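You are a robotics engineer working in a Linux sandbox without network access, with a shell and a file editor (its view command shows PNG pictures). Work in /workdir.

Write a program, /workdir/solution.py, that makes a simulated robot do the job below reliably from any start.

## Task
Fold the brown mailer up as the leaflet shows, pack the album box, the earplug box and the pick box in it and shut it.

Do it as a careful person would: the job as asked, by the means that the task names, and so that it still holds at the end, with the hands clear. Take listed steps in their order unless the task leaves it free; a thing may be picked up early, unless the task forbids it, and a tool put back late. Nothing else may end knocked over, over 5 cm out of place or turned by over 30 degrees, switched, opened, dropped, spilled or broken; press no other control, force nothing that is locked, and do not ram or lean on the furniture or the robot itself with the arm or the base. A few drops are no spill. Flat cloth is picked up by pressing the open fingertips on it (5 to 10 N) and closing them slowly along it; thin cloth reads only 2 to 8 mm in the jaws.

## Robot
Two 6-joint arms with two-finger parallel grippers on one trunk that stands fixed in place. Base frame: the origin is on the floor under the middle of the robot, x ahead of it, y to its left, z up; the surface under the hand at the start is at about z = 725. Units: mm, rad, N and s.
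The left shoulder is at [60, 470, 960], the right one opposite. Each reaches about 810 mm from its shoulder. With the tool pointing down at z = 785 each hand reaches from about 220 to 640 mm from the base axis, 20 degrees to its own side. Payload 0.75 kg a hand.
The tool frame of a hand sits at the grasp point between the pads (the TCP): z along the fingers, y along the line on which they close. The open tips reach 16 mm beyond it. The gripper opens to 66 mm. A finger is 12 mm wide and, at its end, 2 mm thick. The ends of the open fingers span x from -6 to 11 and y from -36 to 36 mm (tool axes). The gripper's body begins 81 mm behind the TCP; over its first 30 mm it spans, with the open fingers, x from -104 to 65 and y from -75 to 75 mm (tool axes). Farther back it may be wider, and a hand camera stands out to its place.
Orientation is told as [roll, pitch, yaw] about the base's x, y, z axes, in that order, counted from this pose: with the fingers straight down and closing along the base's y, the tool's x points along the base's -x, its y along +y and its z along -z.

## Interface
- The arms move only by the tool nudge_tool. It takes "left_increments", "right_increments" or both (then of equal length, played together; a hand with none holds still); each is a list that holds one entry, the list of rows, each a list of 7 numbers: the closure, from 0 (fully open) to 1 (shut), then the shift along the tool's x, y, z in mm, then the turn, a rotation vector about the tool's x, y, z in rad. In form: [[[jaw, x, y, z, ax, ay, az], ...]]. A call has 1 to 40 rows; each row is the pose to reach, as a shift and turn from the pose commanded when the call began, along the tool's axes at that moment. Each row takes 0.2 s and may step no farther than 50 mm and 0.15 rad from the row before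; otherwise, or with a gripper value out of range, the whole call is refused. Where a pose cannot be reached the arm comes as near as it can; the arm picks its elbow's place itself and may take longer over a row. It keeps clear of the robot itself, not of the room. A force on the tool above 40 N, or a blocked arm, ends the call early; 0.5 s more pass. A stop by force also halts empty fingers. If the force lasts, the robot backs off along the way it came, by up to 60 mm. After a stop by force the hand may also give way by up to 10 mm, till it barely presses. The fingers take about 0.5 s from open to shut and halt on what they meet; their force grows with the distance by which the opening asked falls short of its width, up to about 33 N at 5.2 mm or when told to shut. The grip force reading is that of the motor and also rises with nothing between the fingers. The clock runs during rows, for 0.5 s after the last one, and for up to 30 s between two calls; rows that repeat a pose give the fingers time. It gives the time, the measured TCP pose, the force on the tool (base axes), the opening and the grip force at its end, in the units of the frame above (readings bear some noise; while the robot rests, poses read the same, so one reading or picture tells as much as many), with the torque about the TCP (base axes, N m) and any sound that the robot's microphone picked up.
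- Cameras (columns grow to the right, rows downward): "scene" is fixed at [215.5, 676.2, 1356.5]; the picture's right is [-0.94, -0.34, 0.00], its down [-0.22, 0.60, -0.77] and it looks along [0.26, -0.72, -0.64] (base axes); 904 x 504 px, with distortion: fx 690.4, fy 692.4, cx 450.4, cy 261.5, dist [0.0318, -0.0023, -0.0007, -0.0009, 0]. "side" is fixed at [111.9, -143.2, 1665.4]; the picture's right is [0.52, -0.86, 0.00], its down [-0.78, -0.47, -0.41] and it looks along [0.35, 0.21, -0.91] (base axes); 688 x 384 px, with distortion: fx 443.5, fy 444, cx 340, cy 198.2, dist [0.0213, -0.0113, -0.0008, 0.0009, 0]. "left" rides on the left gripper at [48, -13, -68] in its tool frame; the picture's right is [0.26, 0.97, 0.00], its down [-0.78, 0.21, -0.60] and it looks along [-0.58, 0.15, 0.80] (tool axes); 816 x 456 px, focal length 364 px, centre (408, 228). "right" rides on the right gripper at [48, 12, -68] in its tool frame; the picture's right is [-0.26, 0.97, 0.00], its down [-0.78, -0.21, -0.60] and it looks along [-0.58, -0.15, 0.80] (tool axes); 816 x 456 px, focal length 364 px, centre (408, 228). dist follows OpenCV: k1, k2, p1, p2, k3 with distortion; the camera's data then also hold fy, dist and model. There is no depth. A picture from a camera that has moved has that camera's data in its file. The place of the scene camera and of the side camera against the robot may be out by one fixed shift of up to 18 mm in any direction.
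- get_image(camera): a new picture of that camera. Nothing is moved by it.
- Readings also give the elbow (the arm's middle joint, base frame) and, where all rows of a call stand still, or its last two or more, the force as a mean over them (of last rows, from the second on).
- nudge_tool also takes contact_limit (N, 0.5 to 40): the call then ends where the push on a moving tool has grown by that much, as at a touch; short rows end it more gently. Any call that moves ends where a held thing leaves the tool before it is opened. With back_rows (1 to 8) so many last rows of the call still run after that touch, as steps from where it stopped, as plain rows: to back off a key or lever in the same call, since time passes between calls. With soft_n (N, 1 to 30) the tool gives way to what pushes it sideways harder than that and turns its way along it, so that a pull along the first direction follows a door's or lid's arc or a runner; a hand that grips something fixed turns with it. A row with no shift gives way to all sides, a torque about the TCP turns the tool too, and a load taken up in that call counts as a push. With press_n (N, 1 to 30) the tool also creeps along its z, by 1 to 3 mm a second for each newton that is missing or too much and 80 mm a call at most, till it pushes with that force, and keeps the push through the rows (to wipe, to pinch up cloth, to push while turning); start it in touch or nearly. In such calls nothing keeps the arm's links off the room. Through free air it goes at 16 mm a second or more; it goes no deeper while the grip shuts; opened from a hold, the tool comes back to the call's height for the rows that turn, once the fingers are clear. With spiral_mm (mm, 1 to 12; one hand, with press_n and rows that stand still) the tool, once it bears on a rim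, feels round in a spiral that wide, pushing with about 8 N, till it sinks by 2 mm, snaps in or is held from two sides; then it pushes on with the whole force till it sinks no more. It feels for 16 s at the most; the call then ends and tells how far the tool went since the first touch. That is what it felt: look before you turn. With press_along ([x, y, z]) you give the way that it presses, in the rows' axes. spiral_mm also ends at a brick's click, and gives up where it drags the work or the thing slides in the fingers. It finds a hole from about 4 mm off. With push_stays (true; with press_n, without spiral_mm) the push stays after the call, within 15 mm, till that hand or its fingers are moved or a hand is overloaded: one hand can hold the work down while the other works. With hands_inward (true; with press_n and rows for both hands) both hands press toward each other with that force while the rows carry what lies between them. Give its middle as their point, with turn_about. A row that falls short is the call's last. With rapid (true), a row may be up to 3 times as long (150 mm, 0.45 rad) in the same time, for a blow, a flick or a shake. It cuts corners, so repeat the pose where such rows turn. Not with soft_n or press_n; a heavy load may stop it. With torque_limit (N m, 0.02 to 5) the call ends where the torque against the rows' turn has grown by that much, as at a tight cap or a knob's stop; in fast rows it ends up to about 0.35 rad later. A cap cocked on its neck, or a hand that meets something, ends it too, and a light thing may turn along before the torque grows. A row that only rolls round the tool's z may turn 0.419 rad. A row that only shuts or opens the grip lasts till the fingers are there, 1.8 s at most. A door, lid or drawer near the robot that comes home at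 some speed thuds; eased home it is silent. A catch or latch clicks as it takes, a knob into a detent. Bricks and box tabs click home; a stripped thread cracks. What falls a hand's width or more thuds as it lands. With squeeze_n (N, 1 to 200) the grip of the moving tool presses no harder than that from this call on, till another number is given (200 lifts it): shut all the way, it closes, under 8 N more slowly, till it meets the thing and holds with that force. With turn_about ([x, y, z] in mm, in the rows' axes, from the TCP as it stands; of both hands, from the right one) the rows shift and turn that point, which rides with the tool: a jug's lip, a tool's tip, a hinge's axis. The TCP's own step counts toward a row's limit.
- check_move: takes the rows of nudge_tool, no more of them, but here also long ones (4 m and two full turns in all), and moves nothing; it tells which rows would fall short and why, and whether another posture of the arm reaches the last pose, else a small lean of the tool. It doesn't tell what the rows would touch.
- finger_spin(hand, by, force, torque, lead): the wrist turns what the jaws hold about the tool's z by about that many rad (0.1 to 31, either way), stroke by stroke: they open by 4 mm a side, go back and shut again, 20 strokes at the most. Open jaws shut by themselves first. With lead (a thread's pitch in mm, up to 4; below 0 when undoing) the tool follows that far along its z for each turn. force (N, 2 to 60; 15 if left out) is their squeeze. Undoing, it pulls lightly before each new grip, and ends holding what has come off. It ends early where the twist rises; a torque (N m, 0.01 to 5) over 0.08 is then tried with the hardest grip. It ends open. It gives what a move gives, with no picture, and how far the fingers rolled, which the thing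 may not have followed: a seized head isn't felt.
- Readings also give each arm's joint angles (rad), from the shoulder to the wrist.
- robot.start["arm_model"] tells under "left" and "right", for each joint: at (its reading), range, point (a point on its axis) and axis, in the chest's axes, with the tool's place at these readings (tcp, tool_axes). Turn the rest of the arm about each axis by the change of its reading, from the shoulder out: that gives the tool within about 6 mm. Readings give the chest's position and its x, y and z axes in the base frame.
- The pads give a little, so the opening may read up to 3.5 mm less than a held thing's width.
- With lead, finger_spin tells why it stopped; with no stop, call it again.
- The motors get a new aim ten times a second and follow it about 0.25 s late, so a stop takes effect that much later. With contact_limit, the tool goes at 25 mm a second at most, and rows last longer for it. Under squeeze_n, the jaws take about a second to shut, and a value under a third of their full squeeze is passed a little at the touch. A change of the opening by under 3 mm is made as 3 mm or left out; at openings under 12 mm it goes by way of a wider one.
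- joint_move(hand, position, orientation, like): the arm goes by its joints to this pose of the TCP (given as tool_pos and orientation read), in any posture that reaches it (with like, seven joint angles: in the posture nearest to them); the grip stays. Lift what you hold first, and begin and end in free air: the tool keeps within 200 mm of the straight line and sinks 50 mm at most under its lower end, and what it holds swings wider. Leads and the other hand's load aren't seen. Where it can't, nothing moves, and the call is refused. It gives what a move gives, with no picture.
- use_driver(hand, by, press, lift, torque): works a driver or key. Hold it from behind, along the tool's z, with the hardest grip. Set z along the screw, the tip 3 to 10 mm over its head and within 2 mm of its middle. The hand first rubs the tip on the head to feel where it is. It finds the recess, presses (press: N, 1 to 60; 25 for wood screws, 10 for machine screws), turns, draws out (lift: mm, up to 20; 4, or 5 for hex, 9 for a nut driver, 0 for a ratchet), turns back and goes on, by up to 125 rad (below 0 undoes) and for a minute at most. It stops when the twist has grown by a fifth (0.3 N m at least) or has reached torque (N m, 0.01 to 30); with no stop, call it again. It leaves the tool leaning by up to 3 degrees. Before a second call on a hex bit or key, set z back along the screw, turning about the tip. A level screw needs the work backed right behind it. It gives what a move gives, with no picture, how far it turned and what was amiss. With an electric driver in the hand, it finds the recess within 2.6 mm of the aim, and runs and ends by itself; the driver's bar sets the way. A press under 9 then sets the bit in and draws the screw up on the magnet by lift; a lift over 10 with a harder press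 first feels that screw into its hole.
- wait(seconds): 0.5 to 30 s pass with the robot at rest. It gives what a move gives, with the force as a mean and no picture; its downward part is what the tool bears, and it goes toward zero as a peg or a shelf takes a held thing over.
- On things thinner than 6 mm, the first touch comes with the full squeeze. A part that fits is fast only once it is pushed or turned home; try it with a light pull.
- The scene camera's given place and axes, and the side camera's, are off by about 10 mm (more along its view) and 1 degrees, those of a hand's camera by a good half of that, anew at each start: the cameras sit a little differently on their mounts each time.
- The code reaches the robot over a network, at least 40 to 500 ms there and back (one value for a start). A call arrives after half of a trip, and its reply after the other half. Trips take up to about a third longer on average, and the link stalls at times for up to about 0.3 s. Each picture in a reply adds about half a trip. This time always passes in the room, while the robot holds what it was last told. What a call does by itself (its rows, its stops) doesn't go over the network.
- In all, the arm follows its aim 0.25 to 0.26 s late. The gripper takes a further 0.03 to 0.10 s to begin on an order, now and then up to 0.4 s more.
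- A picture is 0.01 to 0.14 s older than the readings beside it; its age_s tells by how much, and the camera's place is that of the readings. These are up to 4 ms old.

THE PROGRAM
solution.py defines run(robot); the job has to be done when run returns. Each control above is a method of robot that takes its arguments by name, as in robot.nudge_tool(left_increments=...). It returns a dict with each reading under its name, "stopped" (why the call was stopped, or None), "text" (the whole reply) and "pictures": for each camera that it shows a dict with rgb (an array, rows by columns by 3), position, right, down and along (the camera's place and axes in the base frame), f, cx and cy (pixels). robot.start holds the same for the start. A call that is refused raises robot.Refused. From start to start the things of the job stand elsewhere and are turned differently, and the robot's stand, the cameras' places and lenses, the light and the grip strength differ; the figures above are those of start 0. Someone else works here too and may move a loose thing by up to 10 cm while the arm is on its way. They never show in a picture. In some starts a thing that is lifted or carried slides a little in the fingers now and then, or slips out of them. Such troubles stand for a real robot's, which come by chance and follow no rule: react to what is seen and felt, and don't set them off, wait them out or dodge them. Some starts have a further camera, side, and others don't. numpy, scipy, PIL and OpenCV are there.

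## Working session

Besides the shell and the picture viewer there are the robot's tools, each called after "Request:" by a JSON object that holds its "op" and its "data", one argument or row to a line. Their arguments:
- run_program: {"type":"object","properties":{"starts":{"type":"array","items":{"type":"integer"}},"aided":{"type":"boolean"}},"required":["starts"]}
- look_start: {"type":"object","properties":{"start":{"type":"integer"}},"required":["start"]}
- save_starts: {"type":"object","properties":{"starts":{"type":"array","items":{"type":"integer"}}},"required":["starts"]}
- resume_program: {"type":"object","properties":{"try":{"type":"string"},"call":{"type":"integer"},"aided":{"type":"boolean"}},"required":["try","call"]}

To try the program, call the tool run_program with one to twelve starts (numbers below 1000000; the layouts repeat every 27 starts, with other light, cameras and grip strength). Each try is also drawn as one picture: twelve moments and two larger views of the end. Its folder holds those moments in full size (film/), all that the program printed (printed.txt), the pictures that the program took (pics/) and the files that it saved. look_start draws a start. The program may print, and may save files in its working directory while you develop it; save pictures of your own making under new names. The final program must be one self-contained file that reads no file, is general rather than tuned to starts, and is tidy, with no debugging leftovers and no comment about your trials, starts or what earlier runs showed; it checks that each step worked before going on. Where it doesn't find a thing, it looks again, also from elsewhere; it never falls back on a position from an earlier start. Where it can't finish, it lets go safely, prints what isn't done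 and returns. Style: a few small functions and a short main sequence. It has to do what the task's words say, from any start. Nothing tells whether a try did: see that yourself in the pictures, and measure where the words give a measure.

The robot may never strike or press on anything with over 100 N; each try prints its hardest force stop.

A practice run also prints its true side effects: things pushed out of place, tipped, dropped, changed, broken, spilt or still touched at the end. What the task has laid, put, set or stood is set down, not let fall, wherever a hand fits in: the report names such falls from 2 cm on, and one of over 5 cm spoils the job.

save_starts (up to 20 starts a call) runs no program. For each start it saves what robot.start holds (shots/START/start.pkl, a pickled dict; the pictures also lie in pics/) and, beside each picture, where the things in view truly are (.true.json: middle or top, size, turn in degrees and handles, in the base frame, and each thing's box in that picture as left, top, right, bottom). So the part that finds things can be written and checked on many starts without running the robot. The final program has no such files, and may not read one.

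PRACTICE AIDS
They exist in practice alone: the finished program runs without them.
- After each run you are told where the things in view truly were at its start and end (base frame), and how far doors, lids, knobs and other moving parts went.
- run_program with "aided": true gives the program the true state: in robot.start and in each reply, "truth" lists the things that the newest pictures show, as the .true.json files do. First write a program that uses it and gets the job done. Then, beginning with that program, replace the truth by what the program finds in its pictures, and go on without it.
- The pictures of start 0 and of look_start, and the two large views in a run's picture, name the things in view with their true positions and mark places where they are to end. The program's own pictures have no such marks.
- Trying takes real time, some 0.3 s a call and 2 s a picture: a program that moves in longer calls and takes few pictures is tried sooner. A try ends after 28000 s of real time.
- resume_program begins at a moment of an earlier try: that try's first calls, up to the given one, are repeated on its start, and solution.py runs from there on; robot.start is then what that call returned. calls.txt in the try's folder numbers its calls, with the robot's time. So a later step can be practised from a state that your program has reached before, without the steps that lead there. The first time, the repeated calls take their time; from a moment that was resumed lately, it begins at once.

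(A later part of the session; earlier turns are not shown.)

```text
truly, at the end (base frame, mm): brown mailer left wall top middle [371.0, 84.0, 797.0], turned to 91.7 degrees (shut 90.0, open 0.0); brown mailer right wall top middle [373.0, -77.0, 798.0], turned to 90.2 degrees (shut 90.0, open 0.0); brown mailer left outer wall middle [371.0, 87.0, 762.0], turned to 89.6 degrees (shut 90.0, open 0.0); brown mailer left lid wing middle [374.0, 76.0, 770.0], turned to 88.2 degrees (shut 90.0, open 0.0); brown mailer right outer wall middle [373.0, -80.0, 762.0], turned to 89.6 degrees (shut 90.0, open 0.0); brown mailer right lid wing middle [376.0, -69.0, 770.0], turned to 88.2 degrees (shut 90.0, open 0.0); brown mailer left inner wall middle [371.0, 80.0, 763.0], turned to 88.6 degrees (shut 90.0, open 0.0); brown mailer right inner wall middle [373.0, -74.0, 763.0], turned to 90.2 degrees (shut 90.0, open 0.0); brown mailer lid middle [373.0, 3.0, 796.0], turned to 91.5 degrees (shut 90.0, open 0.0); brown mailer tuck flap middle [326.0, 3.0, 762.0], turned to 88.2 degrees (shut 90.0, open 0.0); brown mailer front wall middle [323.0, 3.0, 762.0], turned to 90.0 degrees (shut 90.0, open 0.0); brown mailer back wall middle [421.0, 4.0, 762.0], turned to 90.4 degrees (shut 90.0, open 0.0); mailer leaflet middle [742.0, -11.0, 858.0], turned -87.0 degrees
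truly, parts that move: brown mailer right wall top turns from 90 (shut) to 0 (open) degrees: -0 at the start, -0 to 97.1 on the way, 90.2 at the end; brown mailer right outer wall turns from 90 (shut) to 0 (open) degrees: -0 at the start, -0.1 to 90.3 on the way, 89.6 at the end; brown mailer right inner wall turns from 90 (shut) to 0 (open) degrees: -0 at the start, -0.1 to 109.6 on the way, 90.2 at the end; brown mailer right back ear turns from 90 (shut) to 0 (open) degrees: 0 at the start, -47.9 to 140.5 on the way, 89.4 at the end; brown mailer right front ear turns from 90 (shut) to 0 (open) degrees: -0 at the start, -24.6 to 152.5 on the way, 89.4 at the end; brown mailer right lid wing turns from 90 (shut) to 0 (open) degrees: 0 at the start, 0 to 100 on the way, 88.2 at the end; brown mailer back wall turns from 90 (shut) to 0 (open) degrees: -0 at the start, -0 to 154.5 on the way, 90.4 at the end; brown mailer lid turns from 90 (shut) to 0 (open) degrees: -0 at the start, -34.8 to 91.5 on the way, 91.5 at the end
220 attempt/wrapped/stand_walls/overfold STOP stopped in row 14 (left hand): the force on the tool passed its limit 
stand_walls: stopped in row 14 (left hand): the force on the tool passed its limit at 40 N (the readings are from after the stop); the commanded pose is now the measured one
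The mailer is folded, packed and shut.
cpu 98

start 10: the program ran to its end; ended at 1177 s after 519 calls; force stops 1, the hardest at 40 N; side effects: none; picture: runs/049_start10/film.png
truly, at the start (base frame, mm): brown mailer middle [272.0, -11.0, 726.0], turned -89.0 degrees; album box middle [497.0, 229.0, 733.0], turned 68.0 degrees; brown mailer inside top [276.0, -11.0, 728.0], turned -89.0 degrees; earplug box middle [408.0, -244.0, 733.0], turned -63.0 degrees; pick box middle [388.0, 264.0, 733.0], turned 67.0 degrees; brown mailer right back ear middle [357.0, -111.0, 726.0], turned to 0.0 degrees (shut 90.0, open 0.0); brown mailer right outer wall middle [274.0, -130.0, 726.0], turned to -0.0 degrees (shut 90.0, open 0.0); brown mailer right wall top middle [275.0, -169.0, 726.0], turned to -0.0 degrees (shut 90.0, open 0.0); brown mailer right inner wall middle [276.0, -207.0, 726.0], turned to -0.0 degrees (shut 90.0, open 0.0); brown mailer right lid wing middle [440.0, -106.0, 726.0], turned to 0.0 degrees (shut 90.0, open 0.0); brown mailer back wall middle [357.0, -9.0, 726.0], turned to -0.0 degrees (shut 90.0, open 0.0); brown mailer right front ear middle [191.0, -114.0, 726.0], turned to -0.0 degrees (shut 90.0, open 0.0); brown mailer left inner wall middle [269.0, 185.0, 726.0], turned to -0.0 degrees (shut 90.0, open 0.0); brown mailer left wall top middle [270.0, 147.0, 726.0], turned to -0.0 degrees (shut 90.0, open 0.0); brown mailer left back ear middle [354.0, 92.0, 726.0], turned to 0.0 degrees (shut 90.0, open 0.0); brown mailer lid middle [440.0, -8.0, 726.0], turned to -0.0 degrees (shut 90.0, open 0.0)
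truly, at the end (base frame, mm): brown mailer middle [376.0, 3.0, 726.0], turned -91.0 degrees; album box middle [500.0, 303.0, 733.0], turned 0.0 degrees; brown mailer inside top [380.0, 3.0, 728.0], turned -91.0 degrees; earplug box middle [511.0, -297.0, 733.0], turned 0.0 degrees; pick box middle [609.0, 333.0, 733.0], turned -1.0 degrees; brown mailer right wall top middle [374.0, -78.0, 798.0], turned to 83.9 degrees (shut 90.0, open 0.0); brown mailer right front ear middle [347.0, -77.0, 760.0], turned to 89.4 degrees (shut 90.0, open 0.0); brown mailer right lid wing middle [443.0, -97.0, 840.0], turned to 0.5 degrees (shut 90.0, open 0.0); brown mailer right outer wall middle [374.0, -81.0, 762.0], turned to 89.6 degrees (shut 90.0, open 0.0); brown mailer right inner wall middle [374.0, -74.0, 764.0], turned to 95.5 degrees (shut 90.0, open 0.0); brown mailer right back ear middle [402.0, -78.0, 761.0], turned to 89.4 degrees (shut 90.0, open 0.0); brown mailer front wall middle [327.0, 4.0, 762.0], turned to 90.7 degrees (shut 90.0, open 0.0); brown mailer lid middle [446.0, 1.0, 841.0], turned to -23.9 degrees (shut 90.0, open 0.0); brown mailer left inner wall middle [379.0, 195.0, 743.0], turned to -0.6 degrees (shut 90.0, open 0.0); brown mailer left lid wing middle [447.0, 99.0, 840.0], turned to 0.2 degrees (shut 90.0, open 0.0); brown mailer back wall middle [425.0, 2.0, 762.0], turned to 89.0 degrees (shut 90.0, open 0.0)
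truly, parts that move: brown mailer right back ear turns from 90 (shut) to 0 (open) degrees: 0 at the start, -43.2 to 143.9 on the way, 89.4 at the end; brown mailer right outer wall turns from 90 (shut) to 0 (open) degrees: -0 at the start, -0.1 to 90.3 on the way, 89.6 at the end; brown mailer right wall top turns from 90 (shut) to 0 (open) degrees: -0 at the start, -0 to 97.7 on the way, 83.9 at the end; brown mailer right inner wall turns from 90 (shut) to 0 (open) degrees: -0 at the start, -0.1 to 110.5 on the way, 95.5 at the end; brown mailer right lid wing turns from 90 (shut) to 0 (open) degrees: 0 at the start, 0 to 0.7 on the way, 0.5 at the end; brown mailer back wall turns from 90 (shut) to 0 (open) degrees: -0 at the start, -0 to 153.1 on the way, 89 at the end; brown mailer right front ear turns from 90 (shut) to 0 (open) degrees: -0 at the start, -25.1 to 151.8 on the way, 89.4 at the end; brown mailer left inner wall turns from 90 (shut) to 0 (open) degrees: -0 at the start, -1 to 8.8 on the way, -0.6 at the end
224 attempt/wrapped/stand_walls/overfold STOP stopped in row 14 (left hand): the force on the tool passed its limit 
stand_walls: stopped in row 14 (left hand): the force on the tool passed its limit at 40 N (the readings are from after the stop); the commanded pose is now the measured one
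roll_left: these creases did not stay folded: [('outer', 1)]
roll_left: these creases did not stay folded: [('outer', 1)]
roll_left: these creases did not stay folded: [('outer', 1)]
roll_left: these creases did not stay folded: [('outer', 1)]
Not done: roll_left, pack, fold_left_wing, shut, press_seams
cpu 67

start 12: the program ran to its end; ended at 1114 s after 536 calls; force stops 1, the hardest at 40 N; side effects: none; picture: runs/049_start12/film.png
truly, at the start (base frame, mm): brown mailer middle [279.0, -118.0, 726.0], turned -83.0 degrees; album box middle [374.0, 161.0, 733.0], turned -38.0 degrees; brown mailer inside top [283.0, -117.0, 728.0], turned -83.0 degrees; earplug box middle [487.0, -287.0, 733.0], turned -139.0 degrees; pick box middle [494.0, 123.0, 733.0], turned -74.0 degrees; brown mailer right back ear middle [374.0, -208.0, 726.0], turned to 0.0 degrees (shut 90.0, open 0.0); brown mailer right outer wall middle [294.0, -236.0, 726.0], turned to -0.0 degrees (shut 90.0, open 0.0); brown mailer right wall top middle [299.0, -274.0, 726.0], turned to -0.0 degrees (shut 90.0, open 0.0); brown mailer right lid wing middle [456.0, -194.0, 726.0], turned to 0.0 degrees (shut 90.0, open 0.0); brown mailer right inner wall middle [303.0, -312.0, 726.0], turned to -0.0 degrees (shut 90.0, open 0.0); brown mailer back wall middle [363.0, -107.0, 726.0], turned to -0.0 degrees (shut 90.0, open 0.0); brown mailer right front ear middle [209.0, -229.0, 726.0], turned to -0.0 degrees (shut 90.0, open 0.0); brown mailer lid middle [445.0, -97.0, 726.0], turned to -0.0 degrees (shut 90.0, open 0.0); brown mailer left inner wall middle [254.0, 77.0, 726.0], turned to -0.0 degrees (shut 90.0, open 0.0); brown mailer left wall top middle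 [259.0, 39.0, 726.0], turned to -0.0 degrees (shut 90.0, open 0.0); brown mailer left back ear middle [348.0, -6.0, 726.0], turned to 0.0 degrees (shut 90.0, open 0.0)
truly, at the end (base frame, mm): brown mailer middle [371.0, -3.0, 726.0], turned -91.0 degrees; album box middle [511.0, 235.0, 733.0], turned -1.0 degrees; brown mailer inside top [375.0, -3.0, 728.0], turned -91.0 degrees; earplug box middle [487.0, -287.0, 733.0], turned -139.0 degrees; pick box middle [610.0, 244.0, 733.0], turned -1.0 degrees; brown mailer right wall top middle [369.0, -83.0, 798.0], turned to 79.4 degrees (shut 90.0, open 0.0); brown mailer right lid wing middle [437.0, -103.0, 840.0], turned to 0.1 degrees (shut 90.0, open 0.0); brown mailer right front ear middle [342.0, -83.0, 760.0], turned to 89.4 degrees (shut 90.0, open 0.0); brown mailer right inner wall middle [369.0, -80.0, 764.0], turned to 99.9 degrees (shut 90.0, open 0.0); brown mailer right outer wall middle [369.0, -87.0, 762.0], turned to 89.7 degrees (shut 90.0, open 0.0); brown mailer right back ear middle [397.0, -84.0, 761.0], turned to 89.4 degrees (shut 90.0, open 0.0); brown mailer front wall middle [322.0, -2.0, 762.0], turned to 90.7 degrees (shut 90.0, open 0.0); brown mailer lid middle [439.0, -5.0, 841.0], turned to -21.5 degrees (shut 90.0, open 0.0); brown mailer left lid wing middle [441.0, 93.0, 840.0], turned to -0.8 degrees (shut 90.0, open 0.0); brown mailer left inner wall middle [375.0, 188.0, 745.0], turned to -0.7 degrees (shut 90.0, open 0.0); brown mailer tuck flap middle [469.0, -5.0, 915.0], turned to 0.5 degrees (shut 90.0, open 0.0)
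truly, parts that move: brown mailer right back ear turns from 90 (shut) to 0 (open) degrees: 0 at the start, -48.8 to 138.7 on the way, 89.4 at the end; brown mailer right outer wall turns from 90 (shut) to 0 (open) degrees: -0 at the start, -0.1 to 90.3 on the way, 89.7 at the end; brown mailer right wall top turns from 90 (shut) to 0 (open) degrees: -0 at the start, -0 to 86.7 on the way, 79.4 at the end; brown mailer right lid wing turns from 90 (shut) to 0 (open) degrees: 0 at the start, 0 to 0.2 on the way, 0.1 at the end; brown mailer right inner wall turns from 90 (shut) to 0 (open) degrees: -0 at the start, -0 to 109.9 on the way, 99.9 at the end; brown mailer back wall turns from 90 (shut) to 0 (open) degrees: -0 at the start, -0 to 154.7 on the way, 89 at the end; brown mailer right front ear turns from 90 (shut) to 0 (open) degrees: -0 at the start, -22.9 to 153.1 on the way, 89.4 at the end; brown mailer lid turns from 90 (shut) to 0 (open) degrees: -0 at the start, -45.9 to 9.1 on the way, -21.5 at the end
Trying again: the pick box is not where it was seen
221 attempt/wrapped/stand_walls/overfold STOP stopped in row 14 (left hand): the force on the tool passed its limit 
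stand_walls: stopped in row 14 (left hand): the force on the tool passed its limit at 40 N (the readings are from after the stop); the commanded pose is now the measured one
roll_left: these creases did not stay folded: [('outer', 1)]
roll_left: these creases did not stay folded: [('outer', 1)]
roll_left: these creases did not stay folded: [('outer', 1)]
roll_left: these creases did not stay folded: [('outer', 1)]
Not done: roll_left, pack, fold_left_wing, shut, press_seams
cpu 72

start 13: the program ran to its end; ended at 1490 s after 598 calls; force stops 0; side effects: none; picture: runs/049_start13/film.png
truly, at the start (base frame, mm): brown mailer middle [345.0, 139.0, 726.0], turned -96.0 degrees; album box middle [508.0, 368.0, 733.0], turned 180.0 degrees; brown mailer inside top [349.0, 139.0, 728.0], turned -96.0 degrees; earplug box middle [464.0, -128.0, 733.0], turned -99.0 degrees; pick box middle [613.0, 303.0, 733.0], turned 106.0 degrees; brown mailer right wall top middle [329.0, -18.0, 726.0], turned to -0.0 degrees (shut 90.0, open 0.0); brown mailer right outer wall middle [333.0, 21.0, 726.0], turned to -0.0 degrees (shut 90.0, open 0.0); brown mailer right inner wall middle [325.0, -56.0, 726.0], turned to -0.0 degrees (shut 90.0, open 0.0); brown mailer right front ear middle [252.0, 47.0, 726.0], turned to -0.0 degrees (shut 90.0, open 0.0); brown mailer right back ear middle [417.0, 29.0, 726.0], turned to 0.0 degrees (shut 90.0, open 0.0); brown mailer left inner wall middle [366.0, 334.0, 726.0], turned to -0.0 degrees (shut 90.0, open 0.0); brown mailer front wall middle [262.0, 148.0, 726.0], turned to -0.0 degrees (shut 90.0, open 0.0); brown mailer left wall top middle [362.0, 296.0, 726.0], turned to -0.0 degrees (shut 90.0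, open 0.0); brown mailer left back ear middle [439.0, 231.0, 726.0], turned to 0.0 degrees (shut 90.0, open 0.0); brown mailer left outer wall middle [358.0, 257.0, 726.0], turned to -0.0 degrees (shut 90.0, open 0.0); brown mailer left lid wing middle [521.0, 219.0, 726.0], turned to 0.0 degrees (shut 90.0, open 0.0)
truly, at the end (base frame, mm): brown mailer right wall top middle [377.0, -74.0, 797.0], turned to 90.6 degrees (shut 90.0, open 0.0); brown mailer left wall top middle [378.0, 87.0, 797.0], turned to 90.5 degrees (shut 90.0, open 0.0); brown mailer right outer wall middle [377.0, -77.0, 762.0], turned to 89.6 degrees (shut 90.0, open 0.0); brown mailer right lid wing middle [381.0, -66.0, 770.0], turned to 88.2 degrees (shut 90.0, open 0.0); brown mailer left outer wall middle [378.0, 90.0, 762.0], turned to 89.6 degrees (shut 90.0, open 0.0); brown mailer left lid wing middle [381.0, 79.0, 770.0], turned to 88.3 degrees (shut 90.0, open 0.0); brown mailer right inner wall middle [377.0, -71.0, 763.0], turned to 89.8 degrees (shut 90.0, open 0.0); brown mailer left inner wall middle [378.0, 83.0, 763.0], turned to 89.8 degrees (shut 90.0, open 0.0); brown mailer lid middle [379.0, 6.0, 796.0], turned to 91.4 degrees (shut 90.0, open 0.0); brown mailer tuck flap middle [332.0, 6.0, 763.0], turned to 88.2 degrees (shut 90.0, open 0.0); brown mailer front wall middle [329.0, 6.0, 762.0], turned to 90.2 degrees (shut 90.0, open 0.0); brown mailer back wall middle [426.0, 6.0, 762.0], turned to 90.2 degrees (shut 90.0, open 0.0); mailer leaflet middle [791.0, 117.0, 858.0], turned -91.0 degrees
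truly, parts that move: brown mailer right wall top turns from 90 (shut) to 0 (open) degrees: -0 at the start, -0 to 98 on the way, 90.6 at the end; brown mailer right outer wall turns from 90 (shut) to 0 (open) degrees: -0 at the start, -0.1 to 90.3 on the way, 89.6 at the end; brown mailer right inner wall turns from 90 (shut) to 0 (open) degrees: -0 at the start, -0.1 to 109.7 on the way, 89.8 at the end; brown mailer right front ear turns from 90 (shut) to 0 (open) degrees: -0 at the start, -68.5 to 152.7 on the way, 89.4 at the end; brown mailer right back ear turns from 90 (shut) to 0 (open) degrees: 0 at the start, -48.8 to 144.5 on the way, 89.4 at the end; brown mailer left inner wall turns from 90 (shut) to 0 (open) degrees: -0 at the start, -0 to 110 on the way, 89.8 at the end; brown mailer front wall turns from 90 (shut) to 0 (open) degrees: -0 at the start, -0 to 160.9 on the way, 90.2 at the end; brown mailer left wall top turns from 90 (shut) to 0 (open) degrees: -0 at the start, -0 to 98 on the way, 90.5 at the end
fold_ears: these creases did not stay folded: [('back ear', -1)]
The mailer is folded, packed and shut.
cpu 99

start 14: the program ran to its end; ended at 1456 s after 659 calls; force stops 2, the hardest at 40 N; side effects: none; picture: runs/049_start14/film.png
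truly, at the start (base frame, mm): brown mailer middle [326.0, -16.0, 726.0], turned -91.0 degrees; album box middle [294.0, 266.0, 733.0], turned 0.0 degrees; brown mailer inside top [330.0, -16.0, 728.0], turned -91.0 degrees; earplug box middle [417.0, -294.0, 733.0], turned 87.0 degrees; pick box middle [431.0, 268.0, 733.0], turned -171.0 degrees; brown mailer left inner wall middle [330.0, 180.0, 726.0], turned to -0.0 degrees (shut 90.0, open 0.0); brown mailer right outer wall middle [323.0, -135.0, 726.0], turned to -0.0 degrees (shut 90.0, open 0.0); brown mailer right wall top middle [322.0, -174.0, 726.0], turned to -0.0 degrees (shut 90.0, open 0.0); brown mailer left wall top middle [329.0, 142.0, 726.0], turned to -0.0 degrees (shut 90.0, open 0.0); brown mailer right inner wall middle [321.0, -212.0, 726.0], turned to -0.0 degrees (shut 90.0, open 0.0); brown mailer right front ear middle [240.0, -115.0, 726.0], turned to -0.0 degrees (shut 90.0, open 0.0); brown mailer right back ear middle [406.0, -119.0, 726.0], turned to 0.0 degrees (shut 90.0, open 0.0); brown mailer left outer wall middle [329.0, 103.0, 726.0], turned to -0.0 degrees (shut 90.0, open 0.0); brown mailer left back ear middle [411.0, 84.0, 726.0], turned to 0.0 degrees (shut 90.0, open 0.0); brown mailer front wall middle [242.0, -14.0, 726.0], turned to 0.0 degrees (shut 90.0, open 0.0); brown mailer back wall middle [410.0, -18.0, 726.0], turned to -0.0 degrees (shut 90.0, open 0.0)
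truly, at the end (base frame, mm): brown mailer left wall top middle [377.0, 81.0, 798.0], turned to 89.9 degrees (shut 90.0, open 0.0); brown mailer right wall top middle [372.0, -79.0, 798.0], turned to 90.1 degrees (shut 90.0, open 0.0); brown mailer left outer wall middle [377.0, 85.0, 762.0], turned to 89.6 degrees (shut 90.0, open 0.0); brown mailer right outer wall middle [372.0, -82.0, 762.0], turned to 89.6 degrees (shut 90.0, open 0.0); brown mailer left lid wing middle [380.0, 74.0, 770.0], turned to 88.2 degrees (shut 90.0, open 0.0); brown mailer right lid wing middle [375.0, -72.0, 770.0], turned to 88.2 degrees (shut 90.0, open 0.0); brown mailer left inner wall middle [377.0, 78.0, 763.0], turned to 90.4 degrees (shut 90.0, open 0.0); brown mailer right inner wall middle [372.0, -76.0, 763.0], turned to 90.3 degrees (shut 90.0, open 0.0); brown mailer lid middle [375.0, 1.0, 796.0], turned to 91.5 degrees (shut 90.0, open 0.0); brown mailer tuck flap middle [328.0, 3.0, 762.0], turned to 88.1 degrees (shut 90.0, open 0.0); brown mailer front wall middle [325.0, 3.0, 762.0], turned to 89.5 degrees (shut 90.0, open 0.0); brown mailer back wall middle [423.0, 0.0, 762.0], turned to 90.9 degrees (shut 90.0, open 0.0); mailer leaflet middle [744.0, 12.0, 858.0], turned -91.0 degrees
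truly, parts that move: brown mailer left inner wall turns from 90 (shut) to 0 (open) degrees: -0 at the start, -0 to 109 on the way, 90.4 at the end; brown mailer right outer wall turns from 90 (shut) to 0 (open) degrees: -0 at the start, -0.1 to 90.3 on the way, 89.6 at the end; brown mailer right wall top turns from 90 (shut) to 0 (open) degrees: -0 at the start, -0 to 97.8 on the way, 90.1 at the end; brown mailer left wall top turns from 90 (shut) to 0 (open) degrees: -0 at the start, -0 to 98 on the way, 89.9 at the end; brown mailer right inner wall turns from 90 (shut) to 0 (open) degrees: -0 at the start, -0 to 109.3 on the way, 90.3 at the end; brown mailer right front ear turns from 90 (shut) to 0 (open) degrees: -0 at the start, -23.5 to 151.7 on the way, 89.4 at the end; brown mailer right back ear turns from 90 (shut) to 0 (open) degrees: 0 at the start, -49.4 to 139 on the way, 89.4 at the end; brown mailer left outer wall turns from 90 (shut) to 0 (open) degrees: -0 at the start, -2.2 to 90.3 on the way, 89.6 at the end
Trying again: the album box is not where it was seen
203 attempt/wrapped/lift_front/lift_wall/prise_ear STOP stopped in row 6 (left hand): the force on the tool passed its limit a
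lift_front: stopped in row 6 (left hand): the force on the tool passed its limit at 40 N (the readings are from after the stop); the commanded pose is now the measured one
261 attempt/wrapped/stand_walls/overfold STOP stopped in row 14 (left hand): the force on the tool passed its limit 
stand_walls: stopped in row 14 (left hand): the force on the tool passed its limit at 40 N (the readings are from after the stop); the commanded pose is now the measured one
334 attempt/wrapped/fold_ears/grip_front STOP stopped in row 4 (left hand): the held thing left the tool; the comman
fold_ears: stopped in row 4 (left hand): the held thing left the tool; the commanded pose is now the measured one
The mailer is folded, packed and shut.
cpu 105
```

```bash
cd /workdir; cat tr.py; cat st.py; python3 cnt.py 049; python3 an3.py 049_start6 049_start10 049_start12 | cut -c1-220
```

```text
# tr.py run first last : per call, where, fingertips in the mailer's true frame, force, creases
from rl import *
def trace(run,a,b):
    L=load(run); T={}; E=None
    for i,(n,k,r) in enumerate(L):
        for t in r.get('truth') or []: T[key_of(t['name'])]=dict(t,call=i)
        for tag,c in r.get('notes',[]):
            st=c.get('after') or c.get('state'); E={h:st['arms'][h]['errors'] for h in SIDE}; off=st.get('offset',np.zeros(4))
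        if not a<=i<=b or n=='get_image': continue
        o=f"{i} {r.get('where','').split('/')[-1][:11]} "
        if 'mailer' in T and E is not None:
            M=tpose(T,'mailer')+off
            for h in SIDE:
                if h+'_increments' not in k and k.get('hand')!=h: continue
                p,R=true_pose(h,joints_of(r['reading'],h),E[h]); w=r['reading'][h+'_gripper_width']; p=p+16*R[:,2]+4*R[:,0]
                tips=[rz(M[3]).T@(p+f*SIDE[h]*w/2*R[:,1]-M[:3]) for f in ((1,-1) if w>3 else (0,))]
                o+=h[0]+''.join('(%.0f,%.0f,%.1f)'%tuple(t) for t in tips)+'F(%.0f,%.0f,%.0f) '%tuple(r['reading'][h+'_contact_force'])
            m=T['mailer']; o+=f"|{'' if m['call']==i else '~'}M{m['centre'][0]:.0f},{m['centre'][1]:.0f},{m['yaw']+90:.0f}"+(f" t{m['tilt']:.0f}" if m.get('tilt',0)>1 else '')+' '
        o+=' '.join(f"{short(k)}={t['now']:.0f}" for k,t in T.items() if 'now' in t and t['call']==i and abs(t['now'])>1.5 and (not ONLY or any(x in short(k) for x in ONLY)))
        print(o+(' STOP' if r.get('stopped') else '')+(' '+r['heard'] if r.get('heard') else ''))
ONLY=sys.argv[4].split(',') if len(sys.argv)>4 else None
if __name__=='__main__': trace(sys.argv[1],int(sys.argv[2]),int(sys.argv[3]))
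# st.py regex RUN... : trace lines of the calls whose 'where' matches
import sys,re,io,contextlib
pat=sys.argv[1]; only=sys.argv[2].split(',') if sys.argv[2]!='-' else None; runs=sys.argv[3:]; sys.argv=sys.argv[:1]
import tr,glob
from rl import *
tr.ONLY=only
for run in [d.split('/')[-1] for r in runs for d in sorted(glob.glob('/workdir/runs/'+r+'*'))]:
    L=load(run); ids={i for i,(n,k,r) in enumerate(L) if re.search(pat,r.get('where',''))}
    b=io.StringIO()
    with contextlib.redirect_stdout(b): tr.trace(run,0,9999)
    print(run)
    for l in b.getvalue().split('\n'):
        if l and int(l.split()[0]) in ids: print(' ',l)
049_start0 prise_ear=4 seat=2 pick_up=6 []
049_start10 drag=3 raise_side=9 seat=1 let_off=5 []
049_start12 drag=5 raise_side=9 seat=1 let_off=6 ['pick:raised']
049_start13 prise_ear=4 fold_ear=6 seat=2 pick_up=4 let_off=1 ['slip earplug:([-0.0, 0.0, 2.0], np.float64(-4.0))', 'slip pick:([-2.0, 0.0, 6.0], np.float64(-1.0))']
049_start14 prise_ear=4 drag=3 fold_ear=5 seat=2 pick_up=6 let_off=4 ['album:raised']
049_start2 prise_ear=3 seat=2 pick_up=6 ['slip album:([2.0, 0.0, -2.0], np.float64(-7.0))']
049_start3 prise_ear=5 seat=2 pick_up=5 ['earplug:60', 'earplug:8']
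049_start5 prise_ear=3 seat=2 pick_up=5 []
049_start6 prise_ear=3 let_off=4 []
049_start8 prise_ear=3 drag=4 seat=2 pick_up=5 let_off=1 ['earplug:56', 'earplug:32']
== 049_start6
48 find -4.0 {'earplug': [-0.2, 1.3, -0.2], 'album': [1.0, 0.5, 0.2], 'pick': [0.3, 1.1, 0.1]}
52 sight earplug 1.4 [-1.32  0.49 -0.32]
58 slipped earplug ([-2.2, 0.0, 1.7], np.float64(-1.4)) true [507.0, -298.0, 760.0] 1 w 46.7
67 find -4.0 {'earplug': [-1.3, 1.1, -0.6], 'album': [1.0, 0.5, 0.2], 'pick': [0.3, 1.1, 0.1]}
71 sight pick 2.0 [-0.36 -0.88  0.08]
77 slipped pick ([0.5, 0.0, 1.5], np.float64(1.0)) true [607.0, 332.0, 760.0] 0 w 43.8
86 find -4.0 {'earplug': [-1.3, 1.1, -0.6], 'album': [1.0, 0.5, 0.2], 'pick': [1.0, 0.8, -0.8]}
90 sight album 0.6 [1.3  0.94 0.52]
96 slipped album ([-0.0, 0.0, 1.3], np.float64(1.0)) true [495.0, 301.0, 762.0] 0 w 48.7
105 find -4.0 {'earplug': [-1.3, 1.1, -0.6], 'album': [1.6, 0.7, 0.3], 'pick': [1.0, 0.8, -0.8]}
110 ['lift_back'] lr M258,12,-14 e[-0.6, -0.1, 0.0] 
120 ['lift_back'] lr M294,7,-4 e[0.9, 0.3, 0.3] back=?/0 Lbe=0/-1 
135 ['lift_back'] lr M295,8,-4 e[0.1, 0.2, 0.4] back=?/0 Lbe=4/2 
150 ['lift_back'] lr M295,9,-4 e[0.1, 0.5, 0.4] back=?/0 Lbe=28/27 
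165 ['lift_back'] lr M295,8,-4 e[0.1, 0.7, 0.2] back=?/35 Lbe=29/29 
175 ['raise_lid'] lr M356,-2,-1 e[0.4, 0.1, 0.5] back=?/32 Lbe=28/29 
186 ['raise_lid'] l M356,-1,-1 e[0.6, 0.5, 0.6] back=59/68 Lbe=?/19 
192 ['raise_lid'] lr M356,-1,-1 e[0.8, -0.4, 0.4] back=?/68 Lbe=26/17 
207 ['lift_front'] lr M357,-1,-1 e[-0.3, 0.2, 0.4] back=?/67 Lfe=21/19 Lbe=26/16 
223 ['lift_front'] lr M360,-1,-2 e[0.2, -0.1, -0.2] front=?/54 back=?/66 Lfe=22/21 Lbe=26/18 
235 ['stand_walls'] l M293,6,21 e[-20.0, 99.5, 23.3] front=?/45 back=59/124 lid=16/- Lfe=?/21 Lbe=23/-53 Rbe=-1/-25 
247 ['retire'] lr M293,5,21 e[-22.1, 93.5, 23.3] front=52/-1 back=59/80 lid=16/- Lfe=?/-75 Lbe=?/-37 Rbe=-1/-33 
259 ['retire'] lr M293,5,21 e[0.1, 0.8, 0.8] front=52/53 back=53/61 lid=15/- Lfe=?/25 Lbe=?/12 Rbe=-1/-9 
272 ['retire'] lr M293,5,21 e[0.0, 0.6, 0.9] front=?/54 back=?/61 Lfe=22/24 Lbe=23/13 Rbe=?/-10 
== 049_start10
48 find -8.0 {'pick': [0.2, -1.8, -0.2], 'album': [-0.7, -1.1, 0.3], 'earplug': [1.5, 0.7, 0.3]}
52 sight earplug 3.9 [-1.91 -0.98 -0.24]
58 slipped earplug ([-2.3, 0.0, 1.4], np.float64(-1.2)) true [507.0, -298.0, 762.0] 0 w 46.7
67 find -8.0 {'pick': [0.2, -1.8, -0.2], 'album': [-0.7, -1.1, 0.3], 'earplug': [-0.4, 0.1, -0.1]}
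71 sight pick 0.6 [ 0.69 -1.73  0.42]
77 slipped pick ([-0.4, 0.0, -1.1], np.float64(0.9)) true [605.0, 334.0, 757.0] 1 w 43.8
86 find -8.0 {'pick': [1.1, 0.2, 0.9], 'album': [-0.7, -1.1, 0.3], 'earplug': [-0.4, 0.1, -0.1]}
90 sight album 1.2 [-0.56  0.05  0.07]
96 slipped album ([1.6, 0.0, -2.2], np.float64(-0.7)) true [497.0, 304.0, 761.0] 0 w 48.6
105 find -8.0 {'pick': [1.1, 0.2, 0.9], 'album': [-0.2, -0.4, -0.3], 'earplug': [-0.4, 0.1, -0.1]}
110 ['lift_back'] lr M272,-11,1 e[0.3, 0.3, -0.0] 
120 ['lift_back'] lr M296,1,-1 e[-0.4, 0.6, 0.3] back=?/0 Lbe=0/2 
135 ['lift_back'] lr M297,3,-1 e[-0.3, 0.5, 0.3] back=?/0 Lbe=20/22 
150 ['lift_back'] lr M297,5,-1 e[0.4, -0.2, 0.3] back=?/36 Lbe=22/24 
160 ['raise_lid'] lr M357,-1,0 e[0.7, 0.4, -0.3] back=?/33 Lbe=22/23 
171 ['raise_lid'] l M358,0,0 e[0.3, 0.3, -0.2] back=67/68 Lbe=?/15 
177 ['raise_lid'] lr M358,0,0 e[-0.0, 0.3, -0.3] back=?/68 Lbe=15/16 
192 ['lift_front'] lr M358,0,0 e[0.0, 0.4, -0.2] back=?/67 Lfe=21/21 Lbe=15/15 
208 ['lift_front'] lr M357,-1,0 e[0.1, -0.2, -0.3] front=?/53 back=?/67 Lfe=22/23 Lbe=15/15 
220 ['stand_walls'] l M358,-1,0 e[-0.8, -0.5, -0.2] front=52/52 back=88/88 Lfe=21/23 Lbe=?/-20 Rbe=-20/-21 
235 ['retire'] lr M388,-1,-10 e[-2.1, -0.4, 0.4] front=?/78 back=?/83 Lfe=-3/119 Lbe=?/21 Rfe=-9/- Rbe=-20/-21 
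245 ['stand_walls'] lr M367,2,-3 e[-0.5, 0.1, 0.1] front=?/82 back=?/83 Lfe=-3/119 Lbe=-20/24 Rfe=-9/- Rbe=-20/-21 
254 ['stand_walls'] lr M367,2,-3 e[-0.1, 0.6, 0.0] front=?/82 back=?/83 Lfe=-3/119 Lbe=-20/30 Rfe=-9/- Rbe=-20/-20 
261 ['fold_ears'] l M371,3,-1 e[-0.3, -0.2, 0.4] front=91/91 back=82/82 Lfe=-3/119 Lbe=?/36 Rfe=-9/- Rbe=-20/-19 
269 ['fold_ears'] l M371,3,-1 e[0.2, -0.2, 0.6] front=91/91 back=72/72 Lfe=-3/119 Lbe=78/79 Rfe=-9/- Rbe=-20/-21 
276 ['fold_ears'] lr M373,3,0 e[-0.3, 0.1, 0.1] front=?/82 back=?/72 Lfe=-3/118 Lbe=78/78 Rfe=-9/- Rbe=?/-20 
283 ['fold_ears'] r M374,4,0 e[-0.5, 0.4, -0.1] front=91/91 back=73/73 Lfe=-3/118 Lbe=78/81 Rfe=-9/- Rbe=?/-20 
291 ['fold_ears'] r M374,4,0 e[-0.2, 0.3, -0.1] front=91/91 back=73/73 Lfe=-3/118 Lbe=78/79 Rfe=86/75 Rbe=?/-20 
299 ['fold_ears'] r M374,4,0 e[-0.0, 0.4, 0.1] front=91/91 back=65/65 Lfe=-3/118 Lbe=78/77 Rfe=86/75 Rbe=81/81 
306 ['fold_ears'] lr M376,3,0 e[-0.8, 0.4, 0.2] front=?/82 back=?/66 Lfe=-3/118 Lbe=78/75 Rfe=86/75 Rbe=81/80 
313 ['roll_right'] r M374,5,0 e[0.1, 0.4, -0.4] front=90/90 back=69/69 Lfe=-3/118 Lbe=78/78 Rfe=86/75 Rbe=81/82 
323 ['roll_right'] r M374,5,0 e[-0.5, 0.0, -0.3] front=91/90 back=70/70 Lfe=-3/118 Lbe=78/82 Rfe=86/75 Rbe=81/81 Router=?/41 Rtop=1/2 Rinner=1/1 
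331 ['roll_right'] r M375,5,1 e[0.6, -0.6, -0.3] front=90/91 back=89/89 Lfe=-3/118 Lbe=78/76 Rfe=86/75 Rbe=?/79 Router=?/38 Rtop=1/0 Rinner=1/4 
350 ['roll_right'] lr M376,8,1 e[0.5, 0.0, -0.1] Lfe=-3/118 Lbe=78/74 
357 ['bend_lid'] l M375,5,0 e[0.4, -0.8, -0.1] lid=0/-2 Lfe=-3/118 Lbe=?/75 
365 ['bend_lid'] l M376,1,-2 e[0.8, 0.5, 0.3] lid=-25/-28 Lfe=-2/118 Lbe=?/75 
372 ['bend_lid'] lr M376,1,-2 e[0.2, 0.4, 0.3] lid=?/-27 Lfe=-2/118 Lbe=78/71 
379 ['roll_left'] l M375,3,-1 e[0.4, 0.5, 0.7] lid=-24/-27 Lfe=-2/118 Lbe=?/73 
389 ['roll_left'] l M375,2,-1 e[0.4, 0.8, 0.1] lid=-24/-26 Lfe=-2/118 Lbe=?/75 Louter=?/-1 Ltop=?/14 Linner=?/8 
399 ['roll_left'] l M375,3,-1 e[0.5, 0.0, 0.2] lid=-24/-26 Lfe=-2/118 Lbe=?/76 Louter=?/0 Ltop=?/15 Linner=?/8 
410 ['retire'] lr M375,2,-1 e[0.2, 0.6, -0.0] lid=?/-26 Lfe=-2/118 Lbe=78/75 Louter=?/-1 Ltop=22/15 Linner=-1/9 
417 ['roll_left'] l M374,2,0 e[1.0, 0.6, -0.2] lid=-24/-26 Lfe=-2/118 Lbe=?/76 Louter=?/-1 Ltop=?/16 Linner=?/7 
427 ['roll_left'] l M375,2,-1 e[0.4, 0.2, 0.1] lid=-24/-26 Lfe=-2/118 Lbe=?/76 Louter=?/0 Ltop=?/14 Linner=?/8 
437 ['roll_left'] l M375,2,-1 e[0.6, 0.5, 0.1] lid=-24/-25 Lfe=-2/118 Lbe=?/78 Louter=?/0 Ltop=?/14 Linner=?/9 
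448 ['retire'] lr M375,1,-1 e[0.6, -0.5, 0.1] lid=?/-25 Lfe=-2/118 Lbe=78/76 Louter=?/0 Ltop=23/15 Linner=-1/8 
455 ['roll_left'] l M375,1,-1 e[0.8, 0.3, 0.2] lid=-24/-25 Lfe=-2/118 Lbe=?/77 Louter=?/0 Ltop=?/17 Linner=?/7 
465 ['roll_left'] l M375,2,-1 e[0.6, -0.2, 0.3] lid=-24/-25 Lfe=-2/118 Lbe=?/77 Louter=?/0 Ltop=?/13 Linner=?/11 
475 ['roll_left'] l M375,2,-1 e[0.7, 0.0, 0.3] lid=-24/-25 Lfe=-2/118 Lbe=?/77 Louter=?/0 Ltop=?/14 Linner=?/10 
486 ['retire'] lr M375,2,-1 e[0.3, -0.7, 0.3] lid=?/-25 Lfe=-2/118 Lbe=78/76 Louter=?/0 Ltop=23/14 Linner=-1/9 
493 ['roll_left'] l M373,3,0 e[0.1, -0.3, -0.1] lid=-24/-25 Lfe=-2/118 Lbe=?/77 Louter=?/0 Ltop=?/15 Linner=?/8 
503 ['roll_left'] l M375,3,-1 e[0.8, -0.1, 0.2] lid=-24/-25 Lfe=-2/118 Lbe=?/77 Louter=?/0 Ltop=?/14 Linner=?/9 
513 ['roll_left'] l M375,2,-1 e[1.2, 0.5, 0.0] lid=-24/-25 Lfe=-2/118 Lbe=?/78 Louter=?/0 Ltop=?/15 Linner=?/8 
== 049_start12
48 find -100.0 {'album': [-3.6, 2.0, 0.4], 'earplug': [0.5, -0.5, 0.4], 'pick': [-5.5, 2.1, 1.8]}
52 sight pick raised [-21.47  82.07   1.85]
63 find -100.0 {'album': [-3.6, 2.0, 0.4], 'earplug': [0.5, -0.5, 0.4], 'pick': [-2.4, 2.4, -0.5]}
67 sight pick 2.3 [-0.53  3.72 -0.13]
74 slipped pick ([-2.0, 0.0, 4.4], np.float64(0.5)) true [609.0, 245.0, 762.0] 0 w 43.6
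83 find -100.0 {'album': [-3.6, 2.0, 0.4], 'earplug': [0.5, -0.5, 0.4], 'pick': [-7.1, 4.7, 0.3]}
87 sight album 1.2 [-2.51  1.45  0.37]
93 slipped album ([0.3, 0.0, 3.0], np.float64(0.6)) true [507.0, 237.0, 761.0] 1 w 48.8
102 find -100.0 {'album': [-5.3, 2.9, 1.2], 'earplug': [0.5, -0.5, 0.4], 'pick': [-7.1, 4.7, 0.3]}
107 ['lift_back'] lr M279,-118,7 e[-0.3, -0.4, -0.0] 
117 ['lift_back'] lr M294,-15,3 e[-1.5, -1.2, -0.4] back=?/-1 Lbe=0/-4 
132 ['lift_back'] lr M294,-15,3 e[-1.4, -1.3, -0.5] back=?/-1 Lbe=23/18 
147 ['lift_back'] lr M295,-16,2 e[-2.0, 0.1, -0.1] back=?/34 Lbe=25/23 
157 ['raise_lid'] lr M354,-2,1 e[-1.1, -0.2, -0.3] back=?/29 Lbe=24/20 
168 ['raise_lid'] l M355,-1,1 e[-0.6, 0.5, 0.0] back=66/67 Lbe=?/16 
174 ['raise_lid'] lr M355,-2,1 e[-1.2, 0.4, -0.3] back=?/67 Lbe=17/13 
189 ['lift_front'] lr M356,0,1 e[-1.5, -0.1, -0.3] back=?/66 Lfe=24/18 Lbe=17/13 
205 ['lift_front'] lr M358,-1,0 e[-0.1, -0.2, -0.5] front=?/54 back=?/66 Lfe=25/24 Lbe=17/16 
217 ['stand_walls'] l M359,-1,0 e[-1.8, 1.7, -0.2] front=51/52 back=89/89 Lfe=20/20 Lbe=?/-22 Rbe=-23/-22 
232 ['retire'] lr M384,-2,-9 e[-2.3, 0.4, 0.2] front=?/82 back=?/85 Lfe=-3/116 Lbe=?/-21 Rfe=-8/- Rbe=-23/-24 
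242 ['stand_walls'] lr M373,0,-5 e[-2.7, 0.2, -0.3] front=?/81 back=?/83 Lfe=-3/116 Lbe=?/-18 Rfe=-8/- Rbe=-23/-24 
252 ['stand_walls'] lr M367,-1,-3 e[-1.5, -0.1, -0.4] front=?/81 back=?/83 Lfe=-3/115 Lbe=?/-20 Rfe=-8/- Rbe=-23/-22 
262 ['stand_walls'] lr M361,0,-1 e[-2.6, -0.1, -0.3] front=?/81 back=?/82 Lfe=-3/115 Lbe=-22/-22 Rfe=-8/- Rbe=-23/-21 
271 ['stand_walls'] lr M362,1,-1 e[-2.0, 1.3, -0.4] front=?/81 back=?/82 Lfe=-3/116 Lbe=-22/-23 Rfe=-8/- Rbe=-23/-21 
278 ['fold_ears'] l M368,-1,0 e[-2.3, 1.1, -0.4] front=91/92 back=82/81 Lfe=-3/116 Lbe=?/-22 Rfe=-8/- Rbe=-23/-21 
286 ['fold_ears'] l M367,-1,0 e[-1.4, -0.1, -0.5] front=91/92 back=73/73 Lfe=-3/116 Lbe=82/83 Rfe=-8/- Rbe=-23/-24 
293 ['fold_ears'] lr M369,-1,0 e[-2.1, -0.5, 0.0] front=?/82 back=?/73 Lfe=-3/115 Lbe=82/89 Rfe=-8/- Rbe=?/-25 
300 ['fold_ears'] r M369,0,0 e[-2.2, -1.2, -0.1] front=91/92 back=74/74 Lfe=-3/115 Lbe=82/90 Rfe=-8/- Rbe=?/-23 
308 ['fold_ears'] r M369,-1,-1 e[-1.5, -0.7, 0.8] front=91/91 back=74/74 Lfe=-3/115 Lbe=82/92 Rfe=86/75 Rbe=?/-24 
316 ['fold_ears'] r M369,-1,-1 e[-1.3, -0.4, 0.7] front=90/91 back=68/68 Lfe=-3/115 Lbe=82/84 Rfe=86/75 Rbe=77/82 
323 ['fold_ears'] lr M371,0,-1 e[-2.0, 1.2, -0.0] front=?/82 back=?/67 Lfe=-3/116 Lbe=82/83 Rfe=86/76 Rbe=77/84 
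330 ['roll_right'] r M372,-2,0 e[-2.2, -0.7, -0.2] front=91/91 back=70/70 Lfe=-3/116 Lbe=82/89 Rfe=86/76 Rbe=77/84 
340 ['roll_right'] r M373,-1,0 e[-2.7, -0.1, -0.4] front=90/91 back=72/71 Lfe=-3/116 Lbe=82/91 Rfe=86/76 Rbe=?/82 Router=?/37 Rtop=1/4 Rinner=1/4 
348 ['roll_right'] r M373,-2,-1 e[-2.4, -1.1, 0.7] front=90/91 back=88/88 Lfe=-3/116 Lbe=82/94 Rfe=86/76 Rbe=?/83 Router=?/27 Rtop=?/3 Rinner=1/2 
367 ['roll_right'] lr M375,-2,0 e[-1.6, -0.3, 0.1] Lfe=-3/116 Lbe=82/91 
374 ['bend_lid'] l M376,-4,-1 e[-1.8, 1.6, 0.5] lid=0/-2 Lfe=-3/116 Lbe=?/90 
382 ['bend_lid'] l M378,-3,-2 e[-1.5, -2.0, 0.3] lid=-22/-24 Lfe=-3/116 Lbe=?/87 
389 ['bend_lid'] lr M378,-3,-2 e[-1.8, -0.2, -0.3] lid=?/-25 Lfe=-3/116 Lbe=82/85 
396 ['roll_left'] l M372,-2,-1 e[-0.4, -0.7, 0.6] lid=-22/-24 Lfe=-3/116 Lbe=?/84 
406 ['roll_left'] l M372,-1,-1 e[-0.6, -1.8, 0.7] lid=-22/-23 Lfe=-3/116 Lbe=?/83 Louter=?/-1 Ltop=?/14 Linner=?/9 
416 ['roll_left'] l M372,-1,-1 e[-0.3, -2.0, 0.8] lid=-22/-23 Lfe=-3/116 Lbe=?/81 Louter=?/0 Ltop=?/13 Linner=?/9 
427 ['retire'] lr M372,-1,-1 e[-0.6, -0.7, -0.2] lid=?/-24 Lfe=-3/116 Lbe=82/86 Louter=?/-4 Ltop=25/20 Linner=-1/11 
434 ['roll_left'] l M370,-1,-1 e[-0.5, -1.3, 0.4] lid=-22/-23 Lfe=-3/116 Lbe=?/84 Louter=?/-5 Ltop=?/19 Linner=?/11 
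444 ['roll_left'] l M371,0,-1 e[-0.6, -1.8, 0.3] lid=-22/-23 Lfe=-3/116 Lbe=?/84 Louter=?/-3 Ltop=?/17 Linner=?/12 
454 ['roll_left'] l M371,-1,-1 e[0.4, -2.3, 0.9] lid=-22/-22 Lfe=-3/116 Lbe=?/82 Louter=?/2 Ltop=?/10 Linner=?/8 
465 ['retire'] lr M371,-2,-1 e[0.0, -0.9, -0.2] lid=?/-23 Lfe=-3/117 Lbe=82/84 Louter=?/-4 Ltop=25/16 Linner=-1/15 
472 ['roll_left'] l M369,-1,-1 e[0.3, -0.6, 0.4] lid=-22/-23 Lfe=-3/117 Lbe=?/85 Louter=?/-3 Ltop=?/19 Linner=?/12 
482 ['roll_left'] l M370,-1,-1 e[-0.3, -1.1, 0.4] lid=-22/-23 Lfe=-3/117 Lbe=?/85 Louter=?/-3 Ltop=?/18 Linner=?/12 
492 ['roll_left'] l M371,-1,-1 e[-0.7, -1.9, 0.7] lid=-22/-22 Lfe=-3/117 Lbe=?/83 Louter=?/0 Ltop=?/13 Linner=?/9 
503 ['retire'] lr M371,-1,-1 e[-0.8, 0.5, -0.2] lid=?/-22 Lfe=-3/117 Lbe=82/86 Louter=?/-2 Ltop=26/20 Linner=-1/10 
510 ['roll_left'] l M369,-1,-1 e[-0.1, -0.6, 0.2] lid=-22/-22 Lfe=-3/117 Lbe=?/86 Louter=?/-3 Ltop=?/23 Linner=?/7 
520 ['roll_left'] l M371,-3,-1 e[-1.0, -0.5, 0.1] lid=-22/-23 Lfe=-3/117 Lbe=?/86 Louter=?/-2 Ltop=?/18 Linner=?/12 
530 ['roll_left'] l M371,-2,-1 e[-0.1, -1.0, 0.1] lid=-22/-22 Lfe=-3/117 Lbe=?/86 Louter=?/-3 Ltop=?/19 Linner=?/13 
```

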